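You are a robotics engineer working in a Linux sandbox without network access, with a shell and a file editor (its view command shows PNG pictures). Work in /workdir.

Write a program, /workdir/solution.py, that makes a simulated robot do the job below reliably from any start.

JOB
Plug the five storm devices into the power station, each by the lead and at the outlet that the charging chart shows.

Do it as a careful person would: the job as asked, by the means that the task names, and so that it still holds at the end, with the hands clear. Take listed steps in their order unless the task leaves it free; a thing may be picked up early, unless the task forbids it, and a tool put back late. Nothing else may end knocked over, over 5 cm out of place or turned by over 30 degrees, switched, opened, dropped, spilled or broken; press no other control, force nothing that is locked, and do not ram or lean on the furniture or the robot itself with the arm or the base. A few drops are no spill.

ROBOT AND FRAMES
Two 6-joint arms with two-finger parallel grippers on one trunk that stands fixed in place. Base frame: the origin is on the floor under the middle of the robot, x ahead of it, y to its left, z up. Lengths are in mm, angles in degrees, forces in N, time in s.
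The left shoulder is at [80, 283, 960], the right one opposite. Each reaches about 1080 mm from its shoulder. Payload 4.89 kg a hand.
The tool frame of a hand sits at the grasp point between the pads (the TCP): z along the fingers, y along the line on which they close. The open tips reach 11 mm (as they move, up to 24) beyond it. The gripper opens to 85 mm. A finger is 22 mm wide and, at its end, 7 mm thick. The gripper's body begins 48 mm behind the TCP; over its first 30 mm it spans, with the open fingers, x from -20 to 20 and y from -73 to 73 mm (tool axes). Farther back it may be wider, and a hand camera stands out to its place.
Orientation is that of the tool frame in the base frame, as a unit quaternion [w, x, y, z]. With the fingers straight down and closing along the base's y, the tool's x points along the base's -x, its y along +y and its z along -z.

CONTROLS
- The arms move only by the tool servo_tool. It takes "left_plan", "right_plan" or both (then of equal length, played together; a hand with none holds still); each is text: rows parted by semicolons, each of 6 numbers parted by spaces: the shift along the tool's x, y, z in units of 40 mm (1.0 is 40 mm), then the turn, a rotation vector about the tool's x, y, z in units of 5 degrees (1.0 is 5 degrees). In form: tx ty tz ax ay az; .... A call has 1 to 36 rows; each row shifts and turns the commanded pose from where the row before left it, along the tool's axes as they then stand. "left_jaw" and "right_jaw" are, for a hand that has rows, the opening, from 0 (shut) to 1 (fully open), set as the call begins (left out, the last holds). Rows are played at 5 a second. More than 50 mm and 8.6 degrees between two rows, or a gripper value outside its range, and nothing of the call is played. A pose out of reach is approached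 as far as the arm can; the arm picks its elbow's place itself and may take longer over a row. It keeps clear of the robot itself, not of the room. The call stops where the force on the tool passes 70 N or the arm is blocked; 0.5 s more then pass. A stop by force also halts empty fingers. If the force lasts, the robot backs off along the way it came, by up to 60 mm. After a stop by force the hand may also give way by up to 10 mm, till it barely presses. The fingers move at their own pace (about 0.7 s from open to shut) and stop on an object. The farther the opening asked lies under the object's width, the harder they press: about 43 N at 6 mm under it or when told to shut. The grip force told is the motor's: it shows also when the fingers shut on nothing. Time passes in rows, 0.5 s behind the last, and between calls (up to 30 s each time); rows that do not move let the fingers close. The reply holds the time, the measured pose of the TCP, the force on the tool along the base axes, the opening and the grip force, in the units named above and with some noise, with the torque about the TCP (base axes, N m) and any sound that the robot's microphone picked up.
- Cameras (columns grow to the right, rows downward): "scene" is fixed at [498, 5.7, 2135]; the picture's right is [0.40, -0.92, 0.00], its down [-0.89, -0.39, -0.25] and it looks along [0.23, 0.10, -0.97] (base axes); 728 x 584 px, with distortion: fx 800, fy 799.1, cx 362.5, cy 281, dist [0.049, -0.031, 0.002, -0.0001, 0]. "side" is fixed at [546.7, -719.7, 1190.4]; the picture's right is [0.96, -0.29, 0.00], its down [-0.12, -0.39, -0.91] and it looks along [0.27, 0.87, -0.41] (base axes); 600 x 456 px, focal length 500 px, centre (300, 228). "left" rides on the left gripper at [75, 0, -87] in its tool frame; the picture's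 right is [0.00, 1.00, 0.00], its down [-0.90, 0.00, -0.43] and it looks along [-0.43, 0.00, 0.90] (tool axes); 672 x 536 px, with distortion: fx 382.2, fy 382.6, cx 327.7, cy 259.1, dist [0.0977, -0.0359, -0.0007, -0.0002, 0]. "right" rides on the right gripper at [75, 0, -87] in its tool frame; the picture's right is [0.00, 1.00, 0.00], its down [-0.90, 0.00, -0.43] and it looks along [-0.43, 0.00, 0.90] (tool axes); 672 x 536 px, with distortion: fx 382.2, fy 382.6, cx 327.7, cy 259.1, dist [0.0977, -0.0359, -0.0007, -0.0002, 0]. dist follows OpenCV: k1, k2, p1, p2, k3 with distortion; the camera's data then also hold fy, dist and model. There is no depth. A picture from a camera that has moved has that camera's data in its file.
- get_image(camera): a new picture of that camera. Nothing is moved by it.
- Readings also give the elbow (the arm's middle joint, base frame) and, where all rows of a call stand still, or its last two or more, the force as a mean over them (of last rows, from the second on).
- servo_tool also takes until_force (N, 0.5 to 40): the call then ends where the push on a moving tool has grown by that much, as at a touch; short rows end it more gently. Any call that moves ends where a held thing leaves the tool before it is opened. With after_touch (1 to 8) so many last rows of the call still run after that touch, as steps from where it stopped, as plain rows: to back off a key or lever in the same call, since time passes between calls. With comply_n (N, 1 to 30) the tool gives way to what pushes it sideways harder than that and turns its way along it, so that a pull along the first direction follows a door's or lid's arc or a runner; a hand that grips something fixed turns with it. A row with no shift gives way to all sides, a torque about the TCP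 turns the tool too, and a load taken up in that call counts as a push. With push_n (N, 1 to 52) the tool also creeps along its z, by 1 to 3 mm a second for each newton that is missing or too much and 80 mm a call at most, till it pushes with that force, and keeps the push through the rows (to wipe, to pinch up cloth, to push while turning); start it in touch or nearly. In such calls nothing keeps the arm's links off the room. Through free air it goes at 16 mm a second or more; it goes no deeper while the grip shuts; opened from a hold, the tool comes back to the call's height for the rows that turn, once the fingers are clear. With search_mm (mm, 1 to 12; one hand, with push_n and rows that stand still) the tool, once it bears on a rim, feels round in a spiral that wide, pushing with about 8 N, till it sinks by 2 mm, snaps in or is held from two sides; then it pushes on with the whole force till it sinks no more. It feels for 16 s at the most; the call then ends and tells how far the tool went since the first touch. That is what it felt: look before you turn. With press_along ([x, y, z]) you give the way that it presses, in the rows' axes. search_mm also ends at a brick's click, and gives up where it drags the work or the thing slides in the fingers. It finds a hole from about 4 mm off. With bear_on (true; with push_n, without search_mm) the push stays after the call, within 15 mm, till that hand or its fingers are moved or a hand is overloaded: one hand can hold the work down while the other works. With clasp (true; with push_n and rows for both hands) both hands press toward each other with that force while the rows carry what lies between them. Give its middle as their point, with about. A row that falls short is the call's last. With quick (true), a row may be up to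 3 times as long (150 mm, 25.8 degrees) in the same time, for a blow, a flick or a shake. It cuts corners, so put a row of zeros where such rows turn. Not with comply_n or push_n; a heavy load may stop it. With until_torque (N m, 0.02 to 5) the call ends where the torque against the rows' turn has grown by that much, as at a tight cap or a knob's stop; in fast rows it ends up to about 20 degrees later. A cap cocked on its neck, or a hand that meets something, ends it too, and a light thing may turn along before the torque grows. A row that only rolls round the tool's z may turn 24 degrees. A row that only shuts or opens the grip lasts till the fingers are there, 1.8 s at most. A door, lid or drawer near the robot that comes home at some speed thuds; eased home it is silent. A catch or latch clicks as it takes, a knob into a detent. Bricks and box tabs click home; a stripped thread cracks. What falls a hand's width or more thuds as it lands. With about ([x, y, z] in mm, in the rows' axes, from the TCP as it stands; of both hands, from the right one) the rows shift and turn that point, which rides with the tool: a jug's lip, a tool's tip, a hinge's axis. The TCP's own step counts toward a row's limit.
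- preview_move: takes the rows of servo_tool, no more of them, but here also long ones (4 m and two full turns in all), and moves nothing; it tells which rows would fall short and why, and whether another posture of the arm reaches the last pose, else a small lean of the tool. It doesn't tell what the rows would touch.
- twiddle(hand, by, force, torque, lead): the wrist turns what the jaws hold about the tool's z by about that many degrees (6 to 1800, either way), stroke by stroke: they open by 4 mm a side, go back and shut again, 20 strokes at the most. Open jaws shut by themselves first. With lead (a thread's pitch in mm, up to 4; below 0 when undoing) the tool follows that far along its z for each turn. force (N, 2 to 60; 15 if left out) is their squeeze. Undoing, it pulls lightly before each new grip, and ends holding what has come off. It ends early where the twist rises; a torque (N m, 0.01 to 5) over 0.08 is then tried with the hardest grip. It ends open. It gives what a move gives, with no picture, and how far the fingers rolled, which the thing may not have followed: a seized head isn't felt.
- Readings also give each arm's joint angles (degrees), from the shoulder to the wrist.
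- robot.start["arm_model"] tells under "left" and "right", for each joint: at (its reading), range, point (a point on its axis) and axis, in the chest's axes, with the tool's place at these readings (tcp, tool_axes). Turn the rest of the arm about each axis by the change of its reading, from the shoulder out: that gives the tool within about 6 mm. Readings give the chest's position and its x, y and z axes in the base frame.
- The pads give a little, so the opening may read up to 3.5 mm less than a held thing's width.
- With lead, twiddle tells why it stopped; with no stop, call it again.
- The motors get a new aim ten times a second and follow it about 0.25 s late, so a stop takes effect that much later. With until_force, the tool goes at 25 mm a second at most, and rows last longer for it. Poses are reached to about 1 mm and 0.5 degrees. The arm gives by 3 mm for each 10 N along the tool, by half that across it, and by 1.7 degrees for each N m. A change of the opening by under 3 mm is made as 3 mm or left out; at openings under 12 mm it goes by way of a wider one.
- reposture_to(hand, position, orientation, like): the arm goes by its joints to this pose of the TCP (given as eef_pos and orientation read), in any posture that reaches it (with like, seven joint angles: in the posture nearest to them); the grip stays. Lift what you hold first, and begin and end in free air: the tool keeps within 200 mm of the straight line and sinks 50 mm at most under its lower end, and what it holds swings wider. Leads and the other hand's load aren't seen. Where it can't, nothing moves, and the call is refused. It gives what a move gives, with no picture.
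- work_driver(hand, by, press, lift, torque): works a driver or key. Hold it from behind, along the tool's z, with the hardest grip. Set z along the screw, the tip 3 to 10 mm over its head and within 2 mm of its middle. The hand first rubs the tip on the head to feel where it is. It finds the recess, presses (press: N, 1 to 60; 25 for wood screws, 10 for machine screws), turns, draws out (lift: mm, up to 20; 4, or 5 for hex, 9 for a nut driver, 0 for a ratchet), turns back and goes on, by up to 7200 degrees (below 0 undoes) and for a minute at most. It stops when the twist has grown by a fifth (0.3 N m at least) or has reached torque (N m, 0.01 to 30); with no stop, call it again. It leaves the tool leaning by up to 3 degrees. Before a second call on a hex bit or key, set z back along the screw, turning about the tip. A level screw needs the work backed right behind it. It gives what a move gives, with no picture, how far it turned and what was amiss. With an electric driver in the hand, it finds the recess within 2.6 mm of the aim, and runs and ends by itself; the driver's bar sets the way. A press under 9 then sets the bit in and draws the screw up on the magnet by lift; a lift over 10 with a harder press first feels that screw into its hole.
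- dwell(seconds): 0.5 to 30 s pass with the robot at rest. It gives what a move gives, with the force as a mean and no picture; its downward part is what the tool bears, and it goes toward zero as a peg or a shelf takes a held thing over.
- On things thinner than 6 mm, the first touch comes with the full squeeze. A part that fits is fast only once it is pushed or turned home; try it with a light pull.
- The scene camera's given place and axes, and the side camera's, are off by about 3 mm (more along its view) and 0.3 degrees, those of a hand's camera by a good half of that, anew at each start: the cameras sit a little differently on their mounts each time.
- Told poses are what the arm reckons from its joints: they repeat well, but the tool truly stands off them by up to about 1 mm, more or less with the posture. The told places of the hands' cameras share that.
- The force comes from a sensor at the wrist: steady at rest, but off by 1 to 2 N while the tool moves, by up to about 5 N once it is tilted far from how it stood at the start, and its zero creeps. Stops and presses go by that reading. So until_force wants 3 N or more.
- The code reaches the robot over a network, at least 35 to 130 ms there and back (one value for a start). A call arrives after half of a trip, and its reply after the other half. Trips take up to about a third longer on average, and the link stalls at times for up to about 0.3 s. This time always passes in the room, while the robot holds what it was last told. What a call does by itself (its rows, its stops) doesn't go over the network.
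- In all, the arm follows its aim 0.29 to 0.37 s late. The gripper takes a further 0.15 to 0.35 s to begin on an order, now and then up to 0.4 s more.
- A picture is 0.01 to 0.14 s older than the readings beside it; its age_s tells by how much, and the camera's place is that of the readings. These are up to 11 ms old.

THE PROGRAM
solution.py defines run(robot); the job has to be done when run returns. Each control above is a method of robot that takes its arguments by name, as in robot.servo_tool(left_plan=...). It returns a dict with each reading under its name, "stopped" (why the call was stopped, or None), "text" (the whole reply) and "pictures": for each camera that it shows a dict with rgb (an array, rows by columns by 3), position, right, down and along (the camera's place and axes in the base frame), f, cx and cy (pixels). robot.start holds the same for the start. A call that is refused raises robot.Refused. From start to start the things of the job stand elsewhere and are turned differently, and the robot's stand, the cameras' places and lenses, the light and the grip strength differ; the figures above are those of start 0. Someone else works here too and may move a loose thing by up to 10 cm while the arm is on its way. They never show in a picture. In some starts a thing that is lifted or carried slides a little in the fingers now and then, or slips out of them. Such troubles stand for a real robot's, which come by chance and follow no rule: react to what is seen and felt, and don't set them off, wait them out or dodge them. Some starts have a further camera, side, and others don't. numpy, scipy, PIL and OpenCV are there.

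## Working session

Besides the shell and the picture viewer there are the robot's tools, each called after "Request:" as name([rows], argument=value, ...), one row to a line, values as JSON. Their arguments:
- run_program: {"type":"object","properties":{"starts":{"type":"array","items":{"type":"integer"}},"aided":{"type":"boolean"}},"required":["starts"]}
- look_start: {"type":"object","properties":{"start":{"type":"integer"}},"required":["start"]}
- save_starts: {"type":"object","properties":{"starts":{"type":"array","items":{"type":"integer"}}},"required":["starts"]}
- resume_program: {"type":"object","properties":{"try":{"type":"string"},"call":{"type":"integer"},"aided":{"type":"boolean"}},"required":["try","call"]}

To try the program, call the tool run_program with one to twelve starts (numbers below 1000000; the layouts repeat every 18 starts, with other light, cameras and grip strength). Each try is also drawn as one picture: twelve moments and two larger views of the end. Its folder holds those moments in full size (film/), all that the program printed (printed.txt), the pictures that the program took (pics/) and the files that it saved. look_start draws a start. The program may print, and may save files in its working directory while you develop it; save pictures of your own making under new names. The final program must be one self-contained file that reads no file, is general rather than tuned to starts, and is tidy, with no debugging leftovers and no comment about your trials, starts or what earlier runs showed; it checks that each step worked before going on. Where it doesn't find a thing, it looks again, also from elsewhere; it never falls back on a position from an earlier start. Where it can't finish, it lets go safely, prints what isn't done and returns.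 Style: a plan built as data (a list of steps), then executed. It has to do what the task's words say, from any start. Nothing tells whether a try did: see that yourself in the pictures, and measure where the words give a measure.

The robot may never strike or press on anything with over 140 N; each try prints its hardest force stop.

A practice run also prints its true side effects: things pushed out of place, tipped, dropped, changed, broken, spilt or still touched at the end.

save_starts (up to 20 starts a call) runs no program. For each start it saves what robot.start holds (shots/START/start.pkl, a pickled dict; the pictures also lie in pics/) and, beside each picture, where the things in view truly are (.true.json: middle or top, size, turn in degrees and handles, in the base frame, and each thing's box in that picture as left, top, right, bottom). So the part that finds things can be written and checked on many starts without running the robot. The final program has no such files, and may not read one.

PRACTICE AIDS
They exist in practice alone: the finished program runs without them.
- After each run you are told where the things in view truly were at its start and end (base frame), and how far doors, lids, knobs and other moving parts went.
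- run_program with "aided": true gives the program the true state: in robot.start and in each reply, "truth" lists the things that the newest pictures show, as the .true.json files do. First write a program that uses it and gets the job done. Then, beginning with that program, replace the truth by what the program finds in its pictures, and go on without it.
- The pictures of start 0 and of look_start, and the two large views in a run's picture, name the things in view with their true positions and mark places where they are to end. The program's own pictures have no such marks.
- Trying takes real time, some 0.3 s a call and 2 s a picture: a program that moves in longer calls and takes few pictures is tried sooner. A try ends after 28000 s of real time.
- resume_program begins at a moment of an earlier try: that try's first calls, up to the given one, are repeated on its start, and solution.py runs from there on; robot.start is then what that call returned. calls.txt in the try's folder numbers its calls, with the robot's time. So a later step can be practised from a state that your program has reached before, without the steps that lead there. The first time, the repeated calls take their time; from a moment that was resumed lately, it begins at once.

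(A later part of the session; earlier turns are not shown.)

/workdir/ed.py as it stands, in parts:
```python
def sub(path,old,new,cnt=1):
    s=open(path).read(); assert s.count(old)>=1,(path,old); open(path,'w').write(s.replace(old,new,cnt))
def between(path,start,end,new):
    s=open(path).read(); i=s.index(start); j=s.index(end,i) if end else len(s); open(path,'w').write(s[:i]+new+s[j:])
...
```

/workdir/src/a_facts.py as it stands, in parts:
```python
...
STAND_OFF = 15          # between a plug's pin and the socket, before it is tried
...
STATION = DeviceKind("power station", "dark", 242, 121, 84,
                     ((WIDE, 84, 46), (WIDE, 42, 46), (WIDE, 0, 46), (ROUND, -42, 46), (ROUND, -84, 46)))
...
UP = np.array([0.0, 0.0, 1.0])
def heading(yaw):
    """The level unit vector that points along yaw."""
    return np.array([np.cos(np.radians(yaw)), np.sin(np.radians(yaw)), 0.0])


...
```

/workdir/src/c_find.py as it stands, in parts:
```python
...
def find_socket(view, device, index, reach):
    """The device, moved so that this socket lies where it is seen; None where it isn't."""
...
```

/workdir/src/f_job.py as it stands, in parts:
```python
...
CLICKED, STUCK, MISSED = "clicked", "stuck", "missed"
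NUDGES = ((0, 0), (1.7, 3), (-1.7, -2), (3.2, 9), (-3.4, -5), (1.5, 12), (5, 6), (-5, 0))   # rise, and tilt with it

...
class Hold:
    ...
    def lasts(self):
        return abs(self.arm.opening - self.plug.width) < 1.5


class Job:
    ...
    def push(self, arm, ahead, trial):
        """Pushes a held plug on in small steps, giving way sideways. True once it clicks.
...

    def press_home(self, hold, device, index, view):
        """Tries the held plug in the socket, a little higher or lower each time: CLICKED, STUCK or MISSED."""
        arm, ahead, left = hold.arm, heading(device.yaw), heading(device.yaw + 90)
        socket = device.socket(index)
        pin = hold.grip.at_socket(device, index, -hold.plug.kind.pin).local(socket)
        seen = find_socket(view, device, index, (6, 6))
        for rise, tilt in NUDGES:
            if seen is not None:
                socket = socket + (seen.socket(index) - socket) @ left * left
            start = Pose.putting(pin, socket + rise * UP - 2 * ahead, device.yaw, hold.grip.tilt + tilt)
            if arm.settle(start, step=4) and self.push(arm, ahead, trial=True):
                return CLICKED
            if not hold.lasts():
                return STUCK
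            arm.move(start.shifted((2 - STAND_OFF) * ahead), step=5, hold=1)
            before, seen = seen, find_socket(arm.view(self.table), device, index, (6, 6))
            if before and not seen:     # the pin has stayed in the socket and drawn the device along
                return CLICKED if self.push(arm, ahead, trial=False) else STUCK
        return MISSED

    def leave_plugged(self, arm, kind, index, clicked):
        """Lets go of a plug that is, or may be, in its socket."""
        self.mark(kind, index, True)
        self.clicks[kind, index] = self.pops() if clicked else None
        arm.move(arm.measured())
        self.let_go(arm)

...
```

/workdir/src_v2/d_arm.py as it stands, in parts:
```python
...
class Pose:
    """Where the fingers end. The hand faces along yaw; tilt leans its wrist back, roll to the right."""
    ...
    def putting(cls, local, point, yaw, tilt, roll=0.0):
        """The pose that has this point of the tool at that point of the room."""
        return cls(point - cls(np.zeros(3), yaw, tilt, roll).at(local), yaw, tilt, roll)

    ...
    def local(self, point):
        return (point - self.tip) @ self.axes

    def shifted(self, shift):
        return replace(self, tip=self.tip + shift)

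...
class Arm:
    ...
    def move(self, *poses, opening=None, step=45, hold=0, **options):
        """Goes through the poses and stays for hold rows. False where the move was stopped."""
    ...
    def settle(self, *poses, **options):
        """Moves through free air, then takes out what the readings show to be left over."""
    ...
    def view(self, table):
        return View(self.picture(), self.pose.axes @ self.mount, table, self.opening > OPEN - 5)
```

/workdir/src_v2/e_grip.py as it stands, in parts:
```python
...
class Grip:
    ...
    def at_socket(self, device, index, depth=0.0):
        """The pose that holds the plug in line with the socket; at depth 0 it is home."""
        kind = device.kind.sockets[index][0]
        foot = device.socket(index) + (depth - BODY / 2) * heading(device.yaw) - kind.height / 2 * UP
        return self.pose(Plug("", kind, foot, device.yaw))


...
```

```bash
cd /workdir && cat src/a_facts.py src/b_view.py src/c_find.py
```

```text
"""Plugs the five storm devices into the power station as the charging chart shows.

The hands' cameras find the devices, their sockets and the plugs. Each device is first slid
home against its stop; then the leads go into the station, and last into the devices.
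Lengths are in mm, angles in degrees, forces in N; heights count from the table's top.
"""
from collections.abc import Callable
from dataclasses import dataclass, replace
from functools import cache, cached_property

import cv2
import numpy as np
from scipy.ndimage import map_coordinates
from scipy.optimize import minimize
from scipy.spatial.transform import Rotation

# ---------------------------------------------------------------- what the things are like


@dataclass(frozen=True)
class PlugKind:
    name: str
    width: float
    height: float
    pin: float          # length of the metal part
    rounding: float
    rim: tuple          # width and height of the rim of its socket


WIDE = PlugKind("wide", 18, 11, 9, 1.5, (14, 6.5))
NARROW = PlugKind("narrow", 14, 10, 6.5, 1.5, (10.5, 4.7))
ROUND = PlugKind("round", 12, 12, 10, 4, (7.5, 7.5))
BODY = 28               # length of every plug's body
STAND_OFF = 15          # between a plug's pin and the socket, before it is tried


@dataclass(frozen=True)
class DeviceKind:
    name: str
    colour: str         # of its front face
    width: float
    depth: float
    height: float
    sockets: tuple      # (plug kind, distance to the left of the face's middle, height)
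    tall_parts: tuple = ()   # boxes: (from depth, to depth, from left, to left, top)


STATION = DeviceKind("power station", "dark", 242, 121, 84,
                     ((WIDE, 84, 46), (WIDE, 42, 46), (WIDE, 0, 46), (ROUND, -42, 46), (ROUND, -84, 46)))
RADIO = DeviceKind("weather radio", "red", 120, 50, 70, ((NARROW, -25, 30),),
                   ((12, 38, -50, -25, 82), (20, 45, 44, 56, 142)))
BANK = DeviceKind("power bank", "blue", 56, 105, 36, ((NARROW, 0, 22),))
WALKIE = DeviceKind("walkie-talkie", "dark", 58, 80, 40, ((NARROW, 0, 23),), ((42, 80, -26, 26, 166),))
FAN = DeviceKind("battery fan", "neutral", 84, 90, 40, ((ROUND, 0, 24),), ((46, 90, -54, 54, 162),))
LIGHT = DeviceKind("searchlight", "orange", 58, 100, 44, ((ROUND, 0, 26),), ((32, 100, -30, 30, 108),))
DEVICES = (FAN, RADIO, STATION, BANK, LIGHT, WALKIE)

# The charging chart: outlet, lead, device.
CHART = ((1, "red", RADIO), (2, "blue", BANK), (3, "green", WALKIE), (4, "white", FAN), (5, "orange", LIGHT))
LEAD_COLOURS = tuple(colour for _, colour, _ in CHART)
LEAD_SOCKETS = {colour: ((STATION, outlet - 1), (device, 0)) for outlet, colour, device in CHART}

UP = np.array([0.0, 0.0, 1.0])


def heading(yaw):
    """The level unit vector that points along yaw."""
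    return np.array([np.cos(np.radians(yaw)), np.sin(np.radians(yaw)), 0.0])


def level_axes(yaw):
    """Rows: ahead, to the left, up."""
    return np.array([heading(yaw), heading(yaw + 90), UP])


def wrapped(angle):
    return (angle + 180) % 360 - 180


def lattice(*ranges):
    """All combinations of the given coordinates, one to a row."""
    return np.stack(np.meshgrid(*ranges, indexing="ij"), -1).reshape(-1, len(ranges)).astype(float)


def ramp(value, zero, one):
    return np.clip((value - zero) / (one - zero), 0, 1)


def climb(score, start, steps, tolerance=0.05):
    """The place near start where score is highest, and the score there."""
    start = np.array(start, float)
    simplex = np.vstack([start, start + np.diag(steps)])
    best = minimize(lambda x: -score(x), start, method="Nelder-Mead",
                    options={"initial_simplex": simplex, "xatol": tolerance, "fatol": np.inf, "maxfev": 250})
    return best.x, -best.fun


@dataclass
class Device:
    """A device as it stands: the foot of its face's middle, the way into the face, its filled sockets."""
    kind: DeviceKind
    foot: np.ndarray
    yaw: float
    taken: tuple = ()

    def at(self, local):
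        return self.foot + np.asarray(local, float) @ level_axes(self.yaw)

    def socket(self, index):
        _, left, height = self.kind.sockets[index]
        return self.at([0, left, height])

    def boxes(self):
        kind = self.kind
        return ((0, kind.depth, -kind.width / 2, kind.width / 2, kind.height),) + kind.tall_parts

    def plug_boxes(self):
        return tuple((-BODY - 10, 0, left - plug.width / 2, left + plug.width / 2, height + plug.height / 2)
                     for plug, left, height in (self.kind.sockets[index] for index in self.taken))

    def is_beside(self, point):
        """Whether the point lies behind the face's line, next to the device or in it."""
        depth, left, _ = level_axes(self.yaw) @ (point - self.foot)
        return depth > 5 and abs(left) < self.kind.width / 2 + 35


@dataclass
class Plug:
    """A plug as it lies: the point of the table under its body's middle, and where it points."""
    colour: str
    kind: PlugKind
    foot: np.ndarray
    yaw: float
    on_edge: bool = False
    fit: float = 0.0
    seen_closely: bool = False

    @property
    def width(self):
        return self.kind.height if self.on_edge else self.kind.width

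    def at(self, local):
        return self.foot + np.asarray(local, float) @ level_axes(self.yaw)


# ---------------------------------------------------------------- pictures

TABLE_TINT = np.array([135, 160, 180], np.float32) / 255


class Lens:
    """The geometry of one picture; shift corrects the camera's told place."""

    def __init__(self, picture, shift=0.0):
        self.origin = np.array(picture["position"], float) + shift
        self.axes = np.array([picture["right"], picture["down"], picture["along"]], float)
        self.focal = np.array([picture["f"], picture.get("fy", picture["f"])], float)
        self.centre = np.array([picture["cx"], picture["cy"]], float)
        self.dist = np.array(picture.get("dist", np.zeros(5)), float)

    def project(self, points):
        local = (np.asarray(points, float) - self.origin) @ self.axes.T
        depth = np.maximum(local[..., 2], 1e-3)
        x, y = np.clip(local[..., 0] / depth, -1.3, 1.3), np.clip(local[..., 1] / depth, -1.3, 1.3)
        k1, k2, p1, p2, k3 = self.dist
        r = x * x + y * y
        gain = 1 + r * (k1 + r * (k2 + r * k3))
        bent = np.stack([x * gain + 2 * p1 * x * y + p2 * (r + 2 * x * x),
                         y * gain + p1 * (r + 2 * y * y) + 2 * p2 * x * y], -1)
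        return bent * self.focal + self.centre

    def sample(self, image, points, outside=0.0):
        """The values of a one-channel image where the points show."""
        pixels = np.moveaxis(self.project(points)[..., ::-1], -1, 0)
        return map_coordinates(image, pixels, order=1, cval=outside)

    def unfold(self, image, points):
        """The image redrawn over a two-dimensional grid of points."""
        pixels = self.project(points).astype(np.float32)
        return cv2.remap(image, pixels[..., 0], pixels[..., 1], cv2.INTER_LINEAR)


class View(Lens):
    """A hand camera's picture of the table, with a soft mask for each colour that matters."""

    def __init__(self, picture, shift, table, jaws_open):
        super().__init__(picture, shift)
        self.table = table
        raw = cv2.GaussianBlur(picture["rgb"].astype(np.float32) / 255, (0, 0), 0.6) + 0.004
        rows, columns = np.indices(raw.shape[:2])
        down, across = (rows - self.centre[1]) / self.focal[1], np.abs(columns - self.centre[0]) / self.focal[0]
        free = down < 0.11
        if jaws_open:
            free |= (across < 0.35) & (down < 0.55)
        self.free = free.astype(np.float32)
        self.rgb = raw * TABLE_TINT / self._table_colour(raw)
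        self.masks = self._colour_masks(glaring=ramp(raw[..., 0], 0.92, 0.98))
        self._uncovered = {}

    def _table_colour(self, raw):
        points = lattice(np.arange(600, 920, 4), np.arange(-480, 520, 4), [self.table])
        colours = np.column_stack([self.sample(raw[..., i] * self.free, points) for i in range(3)])
        pale = colours[colours.min(1) > np.maximum(0.5 * colours.max(1), 0.2)]
        return np.median(pale if len(pale) > 20 else raw.reshape(-1, 3), axis=0)

    def _colour_masks(self, glaring):
        hue, saturation, value = cv2.split(cv2.cvtColor(self.rgb, cv2.COLOR_RGB2HSV))

        def tint(middle, half, vivid):
            off = np.abs(wrapped(hue - middle))
            return ramp(off, half + 3, half - 3) * ramp(saturation, vivid - 0.07, vivid + 0.07)

        def warmth(rgb):
            return np.log(rgb[..., 0] / rgb[..., 2])

        pale = ramp(saturation, 0.42, 0.32) * ramp(value, 0.28, 0.38)
        ground = np.where(pale[..., None] > 0.5, self.rgb, TABLE_TINT)[::4, ::4]
        ground = cv2.medianBlur(np.clip(ground * 170, 1, 255).astype(np.uint8), 25).astype(np.float32) / 170
        ground = cv2.resize(ground, self.rgb.shape[1::-1])
        neutral = pale * ramp(warmth(self.rgb) - warmth(TABLE_TINT), 0.08, 0.15) * ramp(saturation, 0.24, 0.16)
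        whiter = np.minimum(np.log(self.rgb[..., 0] / ground[..., 0]) + 0.06,
                            2 * (warmth(self.rgb) - warmth(ground)) + 0.3 * glaring)
        white = ramp(whiter, 0.11, 0.24) * ramp(saturation, 0.26, 0.18) * ramp(value, 0.42, 0.54)
        masks = {
            "red": tint(355, 18, 0.42) * ramp(value, 0.16, 0.24),
            "orange": tint(28, 15, 0.33) * ramp(value, 0.3, 0.4),
            "green": tint(135, 28, 0.42) * ramp(value, 0.16, 0.24),
            "blue": tint(220, 13, 0.56) * ramp(value, 0.28, 0.36),
            "teal": tint(190, 14, 0.42) * ramp(value, 0.18, 0.26),
            "dark": ramp(value, 0.34, 0.23),
            "white": white,
            "neutral": neutral,
            "table": pale * (1 - np.maximum(neutral, white)) * ramp(np.abs(hue - 208), 40, 28),
        }
        return {name: mask.astype(np.float32) for name, mask in masks.items()}

    def leads(self, but=None):
        """The mask of all leads, or of all but one."""
        return np.max([self.masks[colour] for colour in LEAD_COLOURS if colour != but], axis=0)

    def uncovered(self, kind):
        """The mask of what neither the fingers hide nor a lead that can be told from this device."""
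        if kind not in self._uncovered:
            leads = self.leads(but={FAN: "white", WALKIE: "green"}.get(kind, kind.colour))
            bulky = cv2.dilate(cv2.erode(leads, np.ones((27, 27))), np.ones((61, 61)))
            self._uncovered[kind] = self.free * (1 - leads * (1 - bulky))
        return self._uncovered[kind]

    def without(self, mask, corners):
        """The mask, wiped where the box with these corners shows."""
        mask = mask.copy()
        pixels = self.project(corners[(corners - self.origin) @ self.axes[2] > 20])
        if len(pixels) >= 3:
            cv2.fillConvexPoly(mask, cv2.convexHull(np.round(pixels).astype(np.int32)), 0.0)
        return mask

    def open_ground(self, devices):
        """The mask of what is hidden neither by the fingers nor by a device or a plug in it."""
        mask = self.free
        for device in devices:
            for near, far, right, left, top in device.boxes():
                mask = self.without(mask, device.at(lattice((near - 1, far + 40), (right - 2, left + 2), (0, top + 2))))
            for index in device.taken:
                _, left, height = device.kind.sockets[index]
                mask = self.without(mask, device.at(lattice((-34, 0), (-11, 11), (-7, 7)) + [0, left, height]))
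        return mask


def mount_error(picture, tcp, axes):
    """How far the camera truly sits from its told place (tool axes), by the open pads' edges."""
    edges = (((-7, 42.6, 12.3), (7, 42.6, 12.3), (0, -0.6, 1)),      # each: from, to, towards the bright side
             ((-11, 42.6, -13), (-11, 42.6, 6), (-1, -0.6, 0)),
             ((11, 44.1, -21), (11, 44.1, 8), (0, 1, 0)))
    mirrors = (np.array([1, 1, 1]), np.array([1, -1, 1]))
    points = np.vstack([np.linspace(a, b, 14) * m for a, b, _ in edges for m in mirrors])
    across = 0.45 * np.vstack([np.tile(n * m, (14, 1)) for _, _, n in edges for m in mirrors])
    lens = Lens(picture)
    grey = cv2.GaussianBlur(np.sqrt(picture["rgb"].astype(np.float32).mean(2)), (0, 0), 0.8)

    def contrast(errors):
        seen = points - np.atleast_2d(errors)[:, None]
        bright, dim = (lens.sample(grey, tcp + (seen + side * across) @ axes.T) for side in (1, -1))
        return (bright - dim).mean(1)

    coarse = lattice(np.arange(-6, 6.1, 0.75), np.arange(-5, 5.1, 0.6), np.arange(-9, 9.1, 1.0))
    error, score = climb(lambda e: contrast(e)[0], coarse[np.argmax(contrast(coarse))], (0.4, 0.4, 0.4), 0.02)
    return error if score > 1.5 else None


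# ---------------------------------------------------------------- finding devices and sockets


@cache
def device_pattern(kind):
    """What shows where around a device: (points in its own axes, mask, weight)."""
    half, top = kind.width / 2, kind.height
    along, rise = np.linspace(-half + 5, half - 5, 9), np.linspace(5, top - 6, 3)
    beside = lattice([0], [-half - 6, -half - 2, half + 2, half + 6], rise)
    edges = np.vstack([lattice([0], along, [3.5, 7]), lattice([0], [-half + 2, half - 2], rise)])
    upper = np.vstack([lattice([0], along, [top - 6]), lattice([5, 10], along, [top])])
    ahead = lattice([-9, -4], along, [0])
    pattern = [(ahead, "table", 0.2), (ahead, kind.colour, -0.3)]
    if kind is STATION:
        ends = lattice([-1], [-half + 2, -half + 6, half - 6, half - 2], rise)
        return pattern + [(lattice([0], along * 0.85, [4, 8, 34, 54]), "dark", 0.26),
                          (ends, "teal", 0.54), (beside, "teal", -0.15)]
    if kind is WALKIE:
        heights = [45, 60, 80, 100]
        return pattern + [(edges, "dark", 0.2), (lattice([5, 20, 36], [-15, 0, 15], [top]), "dark", 0.15),
                          (lattice([43], [-19, 19], heights), "green", 0.45),
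                          (lattice([43], [-27, 27], heights), "green", -0.3)]
    return pattern + [(edges, kind.colour, 0.45), (upper, kind.colour, 0.35), (beside, kind.colour, -0.4)]


def device_score(views, kind, places, yaw):
    """For each place (x, y), how well the views agree with the device's pattern: 1 at best."""
    feet = np.column_stack([places, np.full(len(places), views[0].table)])
    total = np.zeros(len(feet))
    for local, colour, weight in device_pattern(kind):
        points = feet[:, None] + local @ level_axes(yaw)
        shown = seen = 0.0
        for view in views:
            known = view.sample(view.uncovered(kind), points) * ramp(np.abs(points[..., 1] - view.origin[1]), 330, 60)
            shown, seen = shown + known * view.sample(view.masks[colour], points), seen + known
        total += weight * (shown / (seen + 0.02)).sum(1) / np.maximum((seen / (seen + 0.02)).sum(1), 0.7 * len(local))
    return total


def find_device(views, kind, places):
    """The device of this kind that stands at one of the places or near it, or None."""
    scores = device_score(views, kind, places, 0)
    around = lattice(np.arange(-12, 13, 3), np.arange(-15, 16, 3))
    trials = []
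    for _ in range(3):
        start = places[np.argmax(scores)]
        scores[np.linalg.norm(places - start, axis=1) < 22] = -1
        for yaw in (-24, -16, -9, -4, 0, 4, 9, 16, 24):
            near = device_score(views, kind, start + around, yaw)
            trials.append((near.max(), *(start + around[np.argmax(near)]), yaw))
    (x, y, yaw), score = climb(lambda p: device_score(views, kind, p[None, :2], p[2])[0],
                               max(trials)[1:], (2, 2, 3), 0.3)
    if score < 0.55 or abs(yaw) > 50:
        return None
    return Device(kind, np.array([x, y, views[0].table]), yaw)


def shows_an_end(view, station):
    """Whether one of the station's teal ends shows where it should: then its outlets are counted right."""
    ends = (station.at(lattice([-1], side * (STATION.width / 2 - np.arange(2, 7)), (15, 30, 45, 60))) for side in (1, -1))
    return max(view.sample(view.masks["teal"], end).mean() for end in ends) > 0.4


def align_face(view, device):
    """The device, set exactly on the edge that its face makes with the table."""
    along = np.linspace(-1, 1, 25) * (device.kind.width / 2 - 7)
    root = np.sqrt(view.rgb)

    def colours(points):
        return np.stack([view.sample(root[..., i], points) for i in range(3)], -1)

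    face = np.median(colours(device.at(lattice([0], along, [6, 9]))), axis=0)
    table = np.median(colours(device.at(lattice([-6, -3], along, [0]))), axis=0)
    trials = lattice(np.arange(-8, 8.1, 0.25), np.arange(-9, 9.1, 0.5))
    depths = trials[:, :1] - np.tan(np.radians(trials[:, 1:])) * along

    def line(offset):
        return device.at(np.stack([depths + offset, 0 * depths + along, 0 * depths], -1))

    step = colours(line(0.8)) - colours(line(-0.8))
    step *= view.sample(view.uncovered(device.kind), line(-1.5))[..., None]
    if device.kind is FAN:
        strength = (step[..., 0] - step[..., 2]).mean(1)
    else:
        strength = (step @ (face - table)).mean(1)
    depth, turn = trials[np.argmax(strength)]
    return replace(device, foot=device.at([depth, 0, 0]), yaw=device.yaw + turn)


def socket_picture(kind, face_colour, scale):
    """What an empty socket looks like from the front."""
    width, height = kind.rim
    up, left = np.meshgrid(*[np.arange(-round(size * scale), round(size * scale) + 1) / scale
                             for size in (height / 2 + 2, width / 2 + 1.6)], indexing="ij")
    if kind is ROUND:
        outside = np.hypot(up, left) - width / 2
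    else:
        outside = np.maximum(np.abs(up) - height / 2, np.abs(left) - width / 2)
    picture = np.where(outside[..., None] > 0, face_colour, np.where(outside[..., None] > -0.7, 0.6, 0.1))
    return cv2.GaussianBlur(picture.astype(np.float32), (0, 0), 0.4 * scale)


def find_socket(view, device, index, reach):
    """The device, moved so that this socket lies where it is seen; None where it isn't."""
    kind, left, height = device.kind.sockets[index]
    scale = 5
    ups, lefts = (np.arange(-round(size * scale), round(size * scale) + 1) / scale
                  for size in (kind.rim[1] / 2 + 2 + reach[1], kind.rim[0] / 2 + 1.6 + reach[0]))
    up, across = np.meshgrid(height + ups, left + lefts, indexing="ij")
    patch = view.unfold(view.rgb, device.at(np.stack([0 * up, across, up], -1)))
    middle = patch[:, len(lefts) // 2 - 3 * scale:len(lefts) // 2 + 3 * scale]
    sample = socket_picture(kind, np.median(middle.reshape(-1, 3), axis=0), scale)
    match = cv2.matchTemplate(patch, sample, cv2.TM_CCOEFF_NORMED)
    row, column = np.unravel_index(np.argmax(match), match.shape)
    if match[row, column] < 0.55:
        return None
    seen = device.at([0, left + lefts[column + sample.shape[1] // 2], height + ups[row + sample.shape[0] // 2]])
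    ray = seen - view.origin
    socket = view.origin + ray * (device.socket(index)[2] - view.origin[2]) / ray[2]
    return replace(device, foot=device.foot + socket - device.socket(index))


# ---------------------------------------------------------------- finding plugs


def plug_outline(points, pose, size, rounding, slant):
    """How much of each point (x, y) a plug covers, seen along the slant (shift per mm of height)."""
    ahead, left = heading(pose[2])[:2], heading(pose[2] + 90)[:2]
    offset = points - pose[:2] - slant * size[1] / 2
    aside = np.array([-slant[1], slant[0]]) / (np.linalg.norm(slant) + 1e-6)
    ways = np.array([ahead, left, aside, (ahead + left) / 2 ** 0.5, (ahead - left) / 2 ** 0.5])
    extent = (np.abs(ways @ np.array([ahead, left, slant]).T) @ (np.array([BODY, *size]) / 2 - rounding)
              + rounding * np.hypot(1, ways @ slant) + 1e-3)
    extent[2] += 99 * (not aside.any())
    body = (np.abs(offset @ ways.T) - extent).max(1)
    behind = -(offset @ ahead) - BODY / 2
    radius = np.interp(behind, (0, 10, 11), (3.7, 2.5, 2.0)) * np.hypot(1, left @ slant)
    tail = np.maximum(np.abs(offset @ left) - radius, np.abs(behind - 9) - 11)
    return ramp(np.minimum(body, tail), 0.7, -0.7)


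def fit_plug(view, colour, kinds, ground, start, closely):
    """The plug that best explains the colour around the start (x, y, yaw)."""
    level = view.table + 6
    points = start[:2] + lattice(np.arange(-44, 44.1, 0.9), np.arange(-44, 44.1, 0.9))
    local = (points - start[:2]) @ level_axes(start[2])[:2, :2].T
    points = points[(np.abs(local[:, 0]) < 44) & (np.abs(local[:, 1]) < 15 + 0.4 * np.abs(local[:, 0]))]
    spots = np.column_stack([points, np.full(len(points), level)])
    known = view.sample(ground, spots) * (1 - 0.85 * view.sample(view.leads(but=colour), spots))
    evidence = (2 * view.sample(view.masks[colour], spots) - 1) * known
    slant = (start[:2] - view.origin[:2]) / (view.origin[2] - level)
    points = points + 6 * slant
    shapes = [(kind, False) for kind in dict.fromkeys(kinds)]
    shapes += [(kind, True) for kind, _ in shapes if closely and kind is not ROUND]

    def cover(pose, kind, on_edge):
        size = np.array([kind.height, kind.width] if on_edge else [kind.width, kind.height], float)
        size[0] *= (view.origin[2] - level) / (view.origin[2] - view.table - size[1] + kind.rounding)
        return plug_outline(points, pose, size, kind.rounding, slant)

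    def best(shape, begin, steps):
        return (*climb(lambda p: cover(p, *shape) @ evidence, begin, steps, 0.15), shape)

    pose, _, _ = max((best(shapes[0], start + [0, 0, turn], (3, 3, 10)) for turn in (0, 180)), key=lambda r: r[1])
    fits = [best(shape, pose, (1, 1, 3)) for shape in shapes]
    pose, score, (kind, on_edge) = max(fits, key=lambda r: r[1] * (0.97 if r[2][1] else 1))
    inside = cover(pose, kind, on_edge)
    around = np.clip(plug_outline(points, pose, np.array([kind.width + 9, kind.height]), 1, slant) - inside, 0, 1)
    around /= around.sum() + 1
    fit = score / (0.5 * inside @ known + 0.5 * inside.sum() + 1) - around @ np.maximum(evidence, 0)
    plug = Plug(colour, kind, np.array([*pose[:2], view.table]), wrapped(pose[2]), on_edge, fit, closely)
    if colour == "white":
        flanks = (plug.at(lattice(np.arange(-16, 17, 2), side * np.arange(12, 28, 2), [0])) for side in (1, -1))
        plug.fit *= ramp(min(view.sample(view.masks["table"], flank).mean() for flank in flanks), 0.1, 0.35)
    return plug


def find_plugs(view, colour, kinds, devices, centre, reach, closely=False):
    """The plugs of this colour that lie on the table within reach of the centre."""
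    ground = view.open_ground(devices)
    xs, ys = (centre[i] + np.arange(-reach, reach) for i in (0, 1))
    plane = np.stack(np.meshgrid(xs, ys, view.table + 6, indexing="ij"), -1)[:, :, 0]
    mask = (view.unfold(view.masks[colour] * ground, plane) > 0.5).astype(np.uint8)
    disc = cv2.getStructuringElement(cv2.MORPH_ELLIPSE, (7, 7))
    crossed = cv2.dilate(view.unfold(view.leads(but=colour), plane), np.ones((3, 3))) > 0.5
    mask |= cv2.morphologyEx(mask, cv2.MORPH_CLOSE, disc, iterations=2) & crossed
    thick = cv2.morphologyEx(mask, cv2.MORPH_OPEN, disc)
    count, labels, stats, _ = cv2.connectedComponentsWithStats(thick)
    plugs = []
    for label in range(1, count):
        if not 70 < stats[label, cv2.CC_STAT_AREA] < 1600:
            continue
        blob = plane[labels == label][:, :2]
        middle = blob.mean(0)
        near = plane[(mask > 0) & (np.linalg.norm(plane[..., :2] - middle, axis=-1) < 30)][:, :2]
        axis = np.linalg.svd(near - middle, full_matrices=False)[2][0]
        start = np.array([*middle, np.degrees(np.arctan2(axis[1], axis[0]))])
        plugs.append(fit_plug(view, colour, kinds, ground, start, closely))
    return distinct([plug for plug in plugs
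                     if plug.fit > 0.25 and not any(device.is_beside(plug.foot) for device in devices)])


def distinct(plugs):
    """The best of each group of sightings of one plug, the best first."""
    kept = []
    for plug in sorted(plugs, key=lambda p: -p.fit):
        if all(np.linalg.norm(plug.foot - other.foot) > 24 for other in kept):
            kept.append(plug)
    return kept


def shows_plug(view, colour, device, index):
    """Whether a plug of this colour sticks out of the socket."""
    kind, left, height = device.kind.sockets[index]
    back = lattice(np.arange(-26, -15), np.arange(-3, 3.1), [kind.height / 2]) + [0, left, height]
    return view.sample(view.masks[colour], device.at(back)).mean() > 0.5


def shows_rider(view, colour, device, index):
    """Whether another lead lies across the plug that is held before the socket."""
    kind, left, height = device.kind.sockets[index]
    top = lattice(np.arange(-BODY, 7) - kind.pin - STAND_OFF, np.arange(-4, 5), [kind.height / 2 + 2])
    return view.sample(view.leads(but=colour), device.at(top + [0, left, height])).sum() > 15
```

```bash
cd /workdir && cat src/d_arm.py src/e_grip.py; cat ex/e3.py; cat build.sh; cat ed.py; cat dev_tail.py
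```

```text
# ---------------------------------------------------------------- the arms

TIP = 23.5                                  # from the TCP to the ends of the nearly shut fingers
CAMERA = np.array([75, 0, -87 - TIP])       # in tool axes, from the fingers' ends
OPEN = 85
FINGERS_DOWN = np.diag([-1.0, 1.0, -1.0])


@dataclass(frozen=True)
class Pose:
    """Where the fingers end. The hand faces along yaw; tilt leans its wrist back, roll to the right."""
    tip: np.ndarray
    yaw: float = 0.0
    tilt: float = 0.0
    roll: float = 0.0

    @classmethod
    def putting(cls, local, point, yaw, tilt, roll=0.0):
        """The pose that has this point of the tool at that point of the room."""
        return cls(point - cls(np.zeros(3), yaw, tilt, roll).at(local), yaw, tilt, roll)

    @cached_property
    def axes(self):
        return Rotation.from_euler("ZXY", [self.yaw, self.roll, -self.tilt], degrees=True).as_matrix() @ FINGERS_DOWN

    @property
    def tcp(self):
        return self.at([0, 0, -TIP])

    @property
    def angles(self):
        return np.array([self.yaw, self.tilt, self.roll])

    def at(self, local):
        return self.tip + np.asarray(local, float) @ self.axes.T

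    def local(self, point):
        return (point - self.tip) @ self.axes

    def shifted(self, shift):
        return replace(self, tip=self.tip + shift)

    def drawn_back(self, distance):
        return self.shifted(-distance * self.axes[:, 2])

    def towards(self, other, part):
        return Pose(self.tip + part * (other.tip - self.tip), *(self.angles + part * (other.angles - self.angles)))


@cache
def hand_outline(opening):
    """Points on the outside of the gripper and its camera (tool axes, from the fingers' ends)."""
    half = opening / 2
    points = []
    for rise in (0, 6, 18, 30, 38, 46, 58, 70, 82, 95, 110):
        fingers = np.interp(rise, (0, 6, 30, 60), (half + 7, half + 14.5, half + 14.5, half + 31))
        links = np.interp(rise, (30, 46, 70, 95), (0, 46, 56, 66))
        long, wide = 11 if rise < 37 else 19.5, max(fingers, links)
        points.append(lattice((-long, 0, long), np.linspace(-wide, wide, 9), [-rise]))
    points.append(lattice(np.linspace(-54, 98, 12), (-28, 0, 28), (-110, -130, -150)))
    return np.vstack(points)


def clearance(pose, opening, devices):
    """The least distance between the hand and the devices."""
    points = pose.at(hand_outline(round(opening)))
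    least = np.inf
    for device in devices:
        local = (points - device.foot) @ level_axes(device.yaw).T
        for near, far, right, left, top in device.boxes() + device.plug_boxes():
            outside = np.maximum(np.maximum([near, right, -np.inf] - local, local - [far, left, top]), 0)
            least = min(least, np.linalg.norm(outside, axis=1).min())
    return least


class Arm:
    """One arm: the pose it is told to hold, what it last felt, and all that was heard as it moved."""

    def __init__(self, robot, side):
        self.robot, self.side = robot, side
        self.sign = 1 if side == "left" else -1
        self.reading = robot.start
        first_joint = np.array(robot.start["arm_model"][side]["point"][0])
        self.base = np.array(robot.start["chest position"]) + first_joint @ np.array(robot.start["chest axes"])
        self.pose = self.measured()
        self.mount = np.zeros(3)
        self.heard = ""

    @property
    def force(self):
        return np.array(self.reading[f"{self.side}_wrist_force"])

    @property
    def opening(self):
        return self.reading[f"{self.side}_opening"]

    def measured(self):
        w, x, y, z = self.reading[f"{self.side}_orientation"]
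        axes = Rotation.from_quat([x, y, z, w]).as_matrix()
        yaw, roll, pitch = Rotation.from_matrix(axes @ FINGERS_DOWN).as_euler("ZXY", degrees=True)
        return Pose(np.array(self.reading[f"{self.side}_eef_pos"]) + TIP * axes[:, 2], yaw, -pitch, roll)

    def spare_reach(self, pose):
        """How much farther the arm could stretch than this pose asks."""
        x, y, z = pose.at([0, 0, -TIP - 242]) - self.base
        if abs(pose.yaw - np.degrees(np.arctan2(y, x))) > 160:
            return -np.inf
        return 811 - np.hypot(np.sqrt(max(x * x + y * y - 133 ** 2, 0)) - 97, z)

    def drawn_in(self, pose):
        """The pose, brought nearer to the arm's base if it is out of reach."""
        inward = (self.base - pose.tip) * [1, 1, 0]
        short = np.clip(4 - self.spare_reach(pose), 0, 150)
        return pose.shifted(1.1 * short * inward / np.linalg.norm(inward))

    def _rows(self, poses, step):
        rows, last = [], self.pose
        for goal in poses:
            start = last
            turn = np.abs(goal.angles - start.angles).sum()
            count = int(max(np.linalg.norm(goal.tip - start.tip) / step, turn / 8)) + 1
            for pose in (start.towards(goal, (i + 1) / count) for i in range(count)):
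                twist = Rotation.from_matrix(last.axes.T @ pose.axes).as_rotvec(degrees=True)
                rows.append(np.r_[(pose.tcp - last.tcp) @ last.axes / 40, twist / 5])
                last = pose
        return rows

    def move(self, *poses, opening=None, step=45, hold=0, **options):
        """Goes through the poses and stays for hold rows. False where the move was stopped."""
        rows = self._rows(poses, step) + [np.zeros(6)] * hold
        if opening is not None:
            options[f"{self.side}_jaw"] = opening / OPEN
        for first in range(0, len(rows), 36):
            plan = "; ".join(" ".join(f"{value:.5f}" for value in row) for row in rows[first:first + 36])
            self.reading = self.robot.servo_tool(**{f"{self.side}_plan": plan}, **options)
            self.heard += "".join(line for line in self.reading["text"].splitlines() if line.startswith("heard"))
            if self.reading["stopped"]:
                self.pose = self.measured()
                return False
        self.pose = poses[-1] if poses else self.pose
        measured = self.measured()
        astray = np.linalg.norm(measured.tip - self.pose.tip) > 4 and np.linalg.norm(self.force) < 4
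        if astray or "push_n" in options:
            self.pose = measured
        return True

    def settle(self, *poses, **options):
        """Moves through free air, then takes out what the readings show to be left over."""
        if not self.move(*poses, hold=2, **options):
            return False
        for gain in (0.9, 0.6, 0.5):
            if np.linalg.norm(self.measured().tip - poses[-1].tip) < 0.6:
                break
            self.pose = self.pose.towards(self.measured(), gain)
            self.move(poses[-1], hold=2)
        return True

    def set_fingers(self, opening):
        """Opens or shuts the fingers, and waits till they stand still."""
        self.move(opening=opening, hold=5)
        for _ in range(3):
            before = self.opening
            if abs(before - opening) < 1.5:
                break
            self.move(hold=1)
            if abs(self.opening - before) < 0.3:
                break

    def picture(self):
        return self.robot.get_image(camera=self.side)["pictures"][self.side]

    def view(self, table):
        return View(self.picture(), self.pose.axes @ self.mount, table, self.opening > OPEN - 5)

# ---------------------------------------------------------------- ways to hold a plug

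GAP = 4         # between each pad and the plug as the fingers come down


@dataclass(frozen=True)
class Grip:
    """Where along a plug the pads take it, how the hand leans, and how near the table they come."""
    ahead: float
    tilt: float
    low: float
    turn: float = 0.0

    def pose(self, plug):
        rise = self.low + 11 * np.sin(np.radians(abs(self.tilt)))
        return Pose(plug.at([self.ahead, 0, rise]), wrapped(plug.yaw + self.turn), self.tilt)

    def at_socket(self, device, index, depth=0.0):
        """The pose that holds the plug in line with the socket; at depth 0 it is home."""
        kind = device.kind.sockets[index][0]
        foot = device.socket(index) + (depth - BODY / 2) * heading(device.yaw) - kind.height / 2 * UP
        return self.pose(Plug("", kind, foot, device.yaw))


DEEP = Grip(-4, 15, 1.0)
SHALLOW = Grip(-4, 8, 4.3)      # passes over a lead that lies beside the plug


class Clutter:
    """The leads that lie about a plug, as one view shows them. Amounts are in square mm."""

    def __init__(self, view, plug, devices):
        self.view, self.plug = view, plug
        half = plug.width / 2 + 2
        body = plug.at(lattice((-BODY / 2 - 3, BODY / 2 + 3), (-half, half), (0, 20 if plug.on_edge else 14)))
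        tail = plug.at(lattice((-BODY / 2 - 20, 0), (-7, 7), (0, 8)))
        pin = plug.at(lattice((BODY / 2 - 1, BODY / 2 + plug.kind.pin + 3), (-half, half), (0, 10)))
        masks = {colour: view.masks[colour] for colour in LEAD_COLOURS}
        masks[plug.colour] = view.without(view.without(masks[plug.colour], body), tail)
        masks["white"] = view.without(masks["white"], pin)
        ground = view.open_ground(devices)
        self.own = masks[plug.colour] * ground
        self.leads = np.max(list(masks.values()), axis=0) * ground
        self.bare = view.masks["table"] * ground

    def amount(self, back, front, aside, height=3):
        zone = lattice(np.arange(back, front + 0.1), np.arange(-aside, aside + 0.1), [height])
        return self.view.sample(self.leads, self.plug.at(zone)).sum()

    def on_top(self):
        return self.amount(-BODY / 2, BODY / 2, self.plug.width / 2 - 2, height=12)

    def against(self):
        return self.amount(-BODY / 2, BODY / 2, self.plug.width / 2 + 3)

    def in_the_way(self, grip):
        """How much of other leads the pads would meet or shut in."""
        aside = self.plug.width / 2 + GAP + (9 if grip.low < 4 else 1)
        return self.amount(grip.ahead - 13, grip.ahead + 13, aside)

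    def clear_places(self, yaws):
        """Where the plug could be laid instead, the clearest and nearest first."""
        plug = self.plug
        feet = plug.foot + lattice(np.arange(-100, 101, 5), np.arange(-100, 101, 5), [0])
        zone = lattice(np.arange(-20, 23, 3), np.arange(-24, 25, 3), [2])
        weight = 9 * np.where(np.abs(zone[:, 1]) < plug.kind.width / 2 + GAP + 3, 1, 0.15)
        costs = [(1 - self.view.sample(self.bare, feet[:, None] + zone @ level_axes(yaw))) @ weight
                 + 0.3 * np.linalg.norm(feet - plug.foot, axis=1) + 0.5 * abs(wrapped(yaw - plug.yaw)) for yaw in yaws]
        for rank in np.argsort(np.concatenate(costs)):
            yield replace(plug, foot=feet[rank % len(feet)], yaw=yaws[rank // len(feet)])

    def lead_points(self):
        """Points on top of the plug's own lead; first those close behind the plug and clear of other leads."""
        span = np.arange(-140, 141)
        plane = self.plug.at(lattice(span, span, [2.5])).reshape(len(span), len(span), 3)
        own = cv2.distanceTransform((self.view.unfold(self.own, plane) > 0.5).astype(np.uint8), cv2.DIST_L2, 3)
        crowded = cv2.dilate(self.view.unfold(self.view.leads(but=self.plug.colour), plane), np.ones((23, 23)))
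        usable = (own > 1.5) & (np.linalg.norm(plane - self.plug.foot, axis=-1) > 42)
        costs = np.linalg.norm(plane - self.plug.at([-45, 0, 0]), axis=-1) + 45 * crowded
        return plane[usable][np.argsort(costs[usable])][::5] + 1.5 * UP

def experiment(robot):
    job=Job(robot); _restore(job,'/workdir/runs/028_start44/s0144.pkl')
    job.loose['red']=[Plug('red',WIDE,np.array([832,-208,job.table]),-60,False,.9)]
    job.connect('red',STATION,0)
    job.finish()
#!/bin/bash
# build.sh [final|dev] [experiment.py]
cd /workdir
if [ "$1" = final ]; then cat src/[a-z]_*.py > solution.py; else cat src/[a-z]_*.py dev_tail.py $2 > solution.py; fi
python -m py_compile solution.py && wc -l solution.py
def sub(path,old,new,cnt=1):
    s=open(path).read(); assert s.count(old)>=1,(path,old); open(path,'w').write(s.replace(old,new,cnt))
def between(path,start,end,new):
    s=open(path).read(); i=s.index(start); j=s.index(end,i) if end else len(s); open(path,'w').write(s[:i]+new+s[j:])
A,B,C,D,G,J=('/workdir/src/'+n for n in ('a_facts.py','b_view.py','c_find.py','d_arm.py','e_grip.py','f_job.py'))


# ================================================================ development only
import pickle as _pk, time as _time, sys as _sys
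np.set_printoptions(suppress=True,linewidth=250,precision=1)
class _Spy:
    def __init__(s,robot): s.robot=robot; s.start=robot.start; s.Refused=robot.Refused; s.last=robot.start; s.read={k:v for k,v in robot.start.items() if k!='pictures'}; s.n=0; s.calls=0; s.truth=None
    def servo_tool(s,**kw):
        r=s.robot.servo_tool(**kw); s.calls+=1; s.read={k:v for k,v in r.items() if k!='pictures'}
        ex=[l for l in r['text'].split('\n') if not l.startswith(('t:','left_','right_','chest','left joints','right joints'))]
        h='left' if 'left_plan' in kw else 'right'
        ex=[l[:110] for l in ex if not l.startswith(('stops so far','heard: snap')) and not ('until_force' in kw and l.startswith('stopped') and 'touch' in l)]
        if ex: _log('   !',f'#{s.calls}',h,ex,'F',r[h+'_wrist_force'],'at',r[h+'_eef_pos'])
        return r
    def get_image(s,camera):
        r=s.robot.get_image(camera=camera); s.calls+=1; s.n+=1
        f=_sys._getframe(1); names=[]
        while f: names.append(f.f_code.co_name); f=f.f_back
        tag=next((n for n in names if n in ('check_cameras','feel_table','find_devices','find_leads','locate','sight','watch','is_plugged','press_home','bring','grasp','read_chart')),'pic')
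        s.truth=r.get('truth'); job=_S.get('job')
        _pk.dump(dict(pic=r['pictures'][camera],read=s.read,truth=s.truth,table=job.table,mount={a.side:a.mount for a in job.arms},
                      devices=[(d.kind.name,d.foot,d.yaw,d.taken) for d in job.devices.values()]),open(f'p{s.n:03d}_{tag}.pkl','wb'))
        return r
    def __getattr__(s,n):
        s.calls+=1; return getattr(s.robot,n)
_S={}
_logf=open('log.txt','w')
def _log(*a): print(*a,file=_logf,flush=True)
def _fmt(x):
    if isinstance(x,Plug): return f"<{x.colour} {x.kind.name}{' EDGE' if x.on_edge else ''} {x.foot[:2]} {x.yaw:.0f} fit {x.fit:.2f}>"
    if isinstance(x,Device): return f"<{x.kind.name} {x.foot[:2]} {x.yaw:.1f}>"
    if isinstance(x,Hold): return f"<hold {x.arm.side} open {x.arm.opening} F {x.arm.force}>"
    if isinstance(x,Arm): return x.side
    if isinstance(x,Grip): return f"grip({x.ahead},{x.tilt},{x.low},{x.turn})"
    if isinstance(x,(DeviceKind,PlugKind)): return x.name
    if isinstance(x,Clutter): return f"{_fmt(x.plug)} c{x.on_top():.0f}/{x.against():.0f}/{x.in_the_way(DEEP):.0f}/{x.in_the_way(SHALLOW):.0f}"
    if isinstance(x,(View,Pose)): return ''
    if isinstance(x,(tuple,list)): return ' '.join(map(_fmt,x))
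    return str(x)
def _wrap(name,show_args=True):
    f=getattr(Job,name,None)
    if f is None: return
    def g(self,*a,**k):
        spy=_S['spy']
        if name=='connect':
            _log(f"== {_fmt(a)} #{spy.calls} t {spy.read['t']}")
            _pk.dump(dict(table=self.table,mount=[x.mount for x in self.arms],devices=[(d.kind.name,d.foot,d.yaw,d.taken) for d in self.devices.values()],
                 stops={k.name:v for k,v in self.stops.items()},loose={c:[(p.kind.name,p.foot,p.yaw,p.on_edge,p.fit) for p in P] for c,P in self.loose.items()}),open(f's{spy.calls:04d}.pkl','wb'))
        if name=='push': _S['curve']=[]
        r=f(self,*a,**k)
        _log(f"  {name} {_fmt(a) if show_args else ''} -> {_fmt(r)} [#{spy.calls} p{spy.n}]")
        if name=='push': _log('     curve '+' '.join(_S.pop('curve')))
        if name=='find_devices': _log('     '+_fmt(list(self.devices.values())))
        if name=='find_leads': _log('     '+_fmt(list(self.loose.values())))
        if name=='feel_table': _log('     table',self.table,self.arms[0].force,[x.mount for x in self.arms])
        if name in ('connect','seat'): _S.setdefault('sum',[]).append((name,r))
        if name in ('tow','shift','push','find_leads','grasp','press_again'): _S.setdefault(name,[]).append(bool(r))
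        return r
    setattr(Job,name,g)
for _n in ('feel_table','find_devices','find_leads','seat','grasp','lay_down','is_plugged','press_again'): _wrap(_n)
for _n in ('locate','sight','watch','tow','shift','push','bring','press_home','insert','connect'): _wrap(_n,False)
_move=Arm.move
def _m(self,*p,**k):
    r=_move(self,*p,**k)
    if 'curve' in _S:
        m=self.measured(); _S['curve'].append(f"{m.tip[0]:.1f}({self.force[0]:.0f},{self.force[1]:.0f},{self.force[2]:.0f}){'*' if 'snap' in self.reading['text'] else ''}")
    elif 'until_force' in k: _log('     touch',not r,self.measured().tip,self.force)
    elif _sys._getframe(1).f_code.co_name=='set_fingers' and k.get('opening')==0: _log('     shut',self.opening,self.force)
    return r
Arm.move=_m
_init=Job.__init__
def _i(self,robot): _init(self,robot); _S['job']=self
Job.__init__=_i
def _restore(job,path):
    d=_pk.load(open(path,'rb')); job.table=d['table']
    for a,m in zip(job.arms,d['mount']): a.mount=m
    for n,f,y,t in d['devices']:
        k=[k for k in DEVICES if k.name==n][0]; job.devices[k]=Device(k,f,y,t); job.stops[k]=d.get('stops',{}).get(n,f[0])
        for i in t: job.clicks[k,i]=0
    for c,P in d['loose'].items(): job.loose[c]=[Plug(c,{'wide':WIDE,'narrow':NARROW,'round':ROUND}[k],f,y,e,fit) for k,f,y,e,fit in P]
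_run=run
def run(robot):
    _S['spy']=spy=_Spy(robot); t0=_time.time()
    (globals().get('experiment') or _run)(spy)
    print('connected',''.join('1' if r else '0' for n,r in _S.get('sum',[]) if n=='connect'),{k:''.join('01'[x] for x in _S[k]) for k in ('tow','shift','grasp','push','find_leads','press_again') if k in _S},'t',spy.read['t'],'pics',spy.n,'wall',round(_time.time()-t0))
```

```bash
cd /workdir && python - <<'E'
from ed import *
sub(J,"NUDGES = ((0, 0), (1.7, 3), (-1.7, -2), (3.2, 9), (-3.4, -5), (1.5, 12), (5, 6), (-5, 0))   # rise, and tilt with it",
"NUDGES = ((0, 0), (-2, 0), (2, 3), (-4, 0), (4, 6))     # rise, and tilt with it")
between(J,"    def press_home(","    def leave_plugged(",'''    def press_home(self, hold, device, index, view):
        """Tries the held plug in the socket, a little higher or lower each time: CLICKED, STUCK or MISSED."""
        arm, ahead, left = hold.arm, heading(device.yaw), heading(device.yaw + 90)
        socket, lookout = device.socket(index), arm.pose
        pin = hold.grip.at_socket(device, index, -hold.plug.kind.pin).local(socket)
        seen = find_socket(view, device, index, (6, 6))
        for rise, tilt in NUDGES:
            if seen is not None:
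                socket = socket + (seen.socket(index) - socket) @ left * left
            start = Pose.putting(pin, socket + rise * UP - 2 * ahead, device.yaw, hold.grip.tilt + tilt)
            if arm.settle(start, step=4) and self.push(arm, ahead, trial=True):
                return CLICKED
            if not hold.lasts():
                return STUCK
            drawn_out = start.shifted((2 - STAND_OFF) * ahead)
            arm.move(drawn_out, lookout, step=5, hold=2)
            before, seen = seen, find_socket(arm.view(self.table), device, index, (6, 6))
            if before and not seen and device.kind is not STATION:      # the pin has drawn the device along
                arm.move(drawn_out, step=5)
                return CLICKED if self.push(arm, ahead, trial=False) else STUCK
        return MISSED

''')
E
./build.sh dev ex/e3.py
```

```text
1428 solution.py
```

Request:
resume_program(try="028_start44", call=191, aided=true)

```text
start 44: the program ran to its end; ended at 612 s after 142 calls; force stops 0; side effects: none; picture: runs/030_start44/film.png
truly, at the start (base frame, mm): red lead middle [735.0, 118.0, 742.0]; red wide plug middle [775.0, -120.0, 745.0], turned -171.0 degrees; red narrow plug middle [695.0, 355.0, 745.0], turned 9.0 degrees; blue lead middle [804.0, -136.0, 742.0]; blue wide plug middle [817.0, 135.0, 745.0], turned -3.0 degrees; blue narrow plug middle [793.0, -406.0, 745.0], turned 177.0 degrees; green lead middle [722.0, -8.0, 742.0]; green wide plug middle [691.0, 292.0, 745.0], turned 6.0 degrees; green narrow plug middle [754.0, -307.0, 745.0], turned -174.0 degrees; white lead middle [677.0, 69.0, 742.0]; white round plug middle [730.0, -228.0, 746.0], turned -170.0 degrees; white round plug middle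 [626.0, 367.0, 746.0], turned 10.0 degrees; orange lead middle [686.0, -151.0, 742.0]; orange round plug middle [661.0, 70.0, 746.0], turned 7.0 degrees; orange round plug middle [713.0, -371.0, 746.0], turned -173.0 degrees; battery fan middle [865.0, 323.0, 821.0], turned -90.0 degrees
truly, at the end (base frame, mm): red lead middle [718.0, 78.0, 754.0]; red wide plug middle [856.0, 64.0, 787.0], turned -90.0 degrees; red narrow plug middle [714.0, 262.0, 745.0], turned -1.0 degrees; blue lead middle [785.0, -161.0, 749.0]; blue wide plug middle [856.0, 22.0, 786.0], turned -90.0 degrees; blue narrow plug middle [794.0, -416.0, 745.0], turned 163.0 degrees; green lead middle [709.0, -14.0, 742.0]; green wide plug middle [690.0, 286.0, 745.0], turned -1.0 degrees; green narrow plug middle [754.0, -309.0, 745.0], turned -173.0 degrees; white lead middle [676.0, 69.0, 742.0]; white round plug middle [730.0, -228.0, 746.0], turned -170.0 degrees; white round plug middle [626.0, 367.0, 746.0], turned 10.0 degrees; orange lead middle [678.0, -152.0, 742.0]; orange round plug middle [659.0, 68.0, 746.0], turned -4.0 degrees; orange round plug middle [713.0, -371.0, 746.0], turned -173.0 degrees
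connected 1 {'tow': '1', 'shift': '1', 'grasp': '111', 'push': '000001'} t 612.3 pics 14 wall 551
```

```bash
cd /workdir && python lg.py 030_start44 -f | cut -c1-330 | tail -60
```

```text
== red power station 0 #0 t 358.4
 sight -> <power station [867.5 -21.2] -0.3> [#4 p1]
 watch -> <red wide [832.2 -207.8] -60 f0.88> c0/0/0/0 [#7 p2]
 shut 18.7 [0.3 -0.3 2.9]
 grasp right grip(-4,15,1.0,0.0) -> 18.7 [#15 p2]
 bring -> [#20 p3]
 push -> False [#29 p3]
 843.7(-6,-0,2) 843.6(-9,-1,2) 843.6(-18,-2,3)
 push -> False [#39 p4]
 843.9(-3,1,0) 845.2(-6,1,1) 845.6(-9,-0,1) 845.8(-14,-1,2) 845.8(-22,-3,3)
 push -> False [#51 p5]
 843.7(-6,-1,1) 843.8(-10,-1,2) 843.8(-15,-1,2) 843.8(-23,-4,3)
 push -> False [#62 p6]
 844.3(-2,0,2) 844.8(-5,0,3) 845.7(-9,-0,3) 845.9(-14,-2,4) 846.0(-20,-1,3)
 push -> False [#72 p7]
 843.9(-5,0,2) 843.9(-9,-0,2) 843.9(-18,-2,4)
 press_home -> missed [#74 p8]
 touch False [830.3 -205.3 745.4] [-0.1 0.1 2.1]
 lay_down <hold right open 26.8 F [0.4 0.3 0.2]> <red wide [832.2 -207.8] -60 f0.88> -> None [#79 p8]
 insert -> None [#79 p8]
 sight -> <power station [868.4 -21.3] 0.2> [#83 p9]
 watch -> <red wide [834.5 -208.1] -57 f0.88> c0/2/3/3 [#86 p10]
 ! #90 right ['stopped in row 8 (right hand): the force on the tool changed by as much as was asked; the commanded pose now l'] F [-0.2, 0.4, 3.0] at [810.4, -171.5, 771.8]
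 touch True [816.5 -171.5 749.1] [-0.2 0.4 3. ]
 tow -> True [#92 p10]
 watch -> <red wide [795.1 -173.5] -38 f0.87> c0/10/29/23 [#95 p11]
 shut 18.7 [-0.2 0.5 0.5]
 grasp right grip(-10,4,4.3,0) -> 18.7 [#104 p11]
 touch False [811.9 -132. 746.7] [0. 0. 0.6]
 lay_down <hold right open 26.4 F [-0.3 -0.1 -0.3]> <red wide [820.1 -138.5] -38 f0.87> -> None [#108 p11]
 shift -> True [#108 p11]
 watch -> <red wide [820.8 -140.2] -31 f0.86> c0/3/2/2 [#112 p12]
 shut 18.0 [0.4 -0.4 0. ]
 grasp left grip(-4,15,1.0,0.0) -> 18.0 [#120 p12]
 bring -> [#123 p13]
 push -> True [#135 p13]
 844.7(-3,0,-1) 845.1(-6,0,0) 845.9(-9,-0,1) 847.4(-11,1,1) 848.4(-16,1,2) 848.4(-20,2,3) 852.8(-14,-0,0)* 852.9(-20,2,1)
 press_home -> clicked [#135 p13]
 insert -> None [#138 p13]
 is_plugged red power station 0 -> True [#141 p14]
 connect -> True [#141 p14]
```

```bash
cd /workdir && ./build.sh dev
```

```text
1422 solution.py
```

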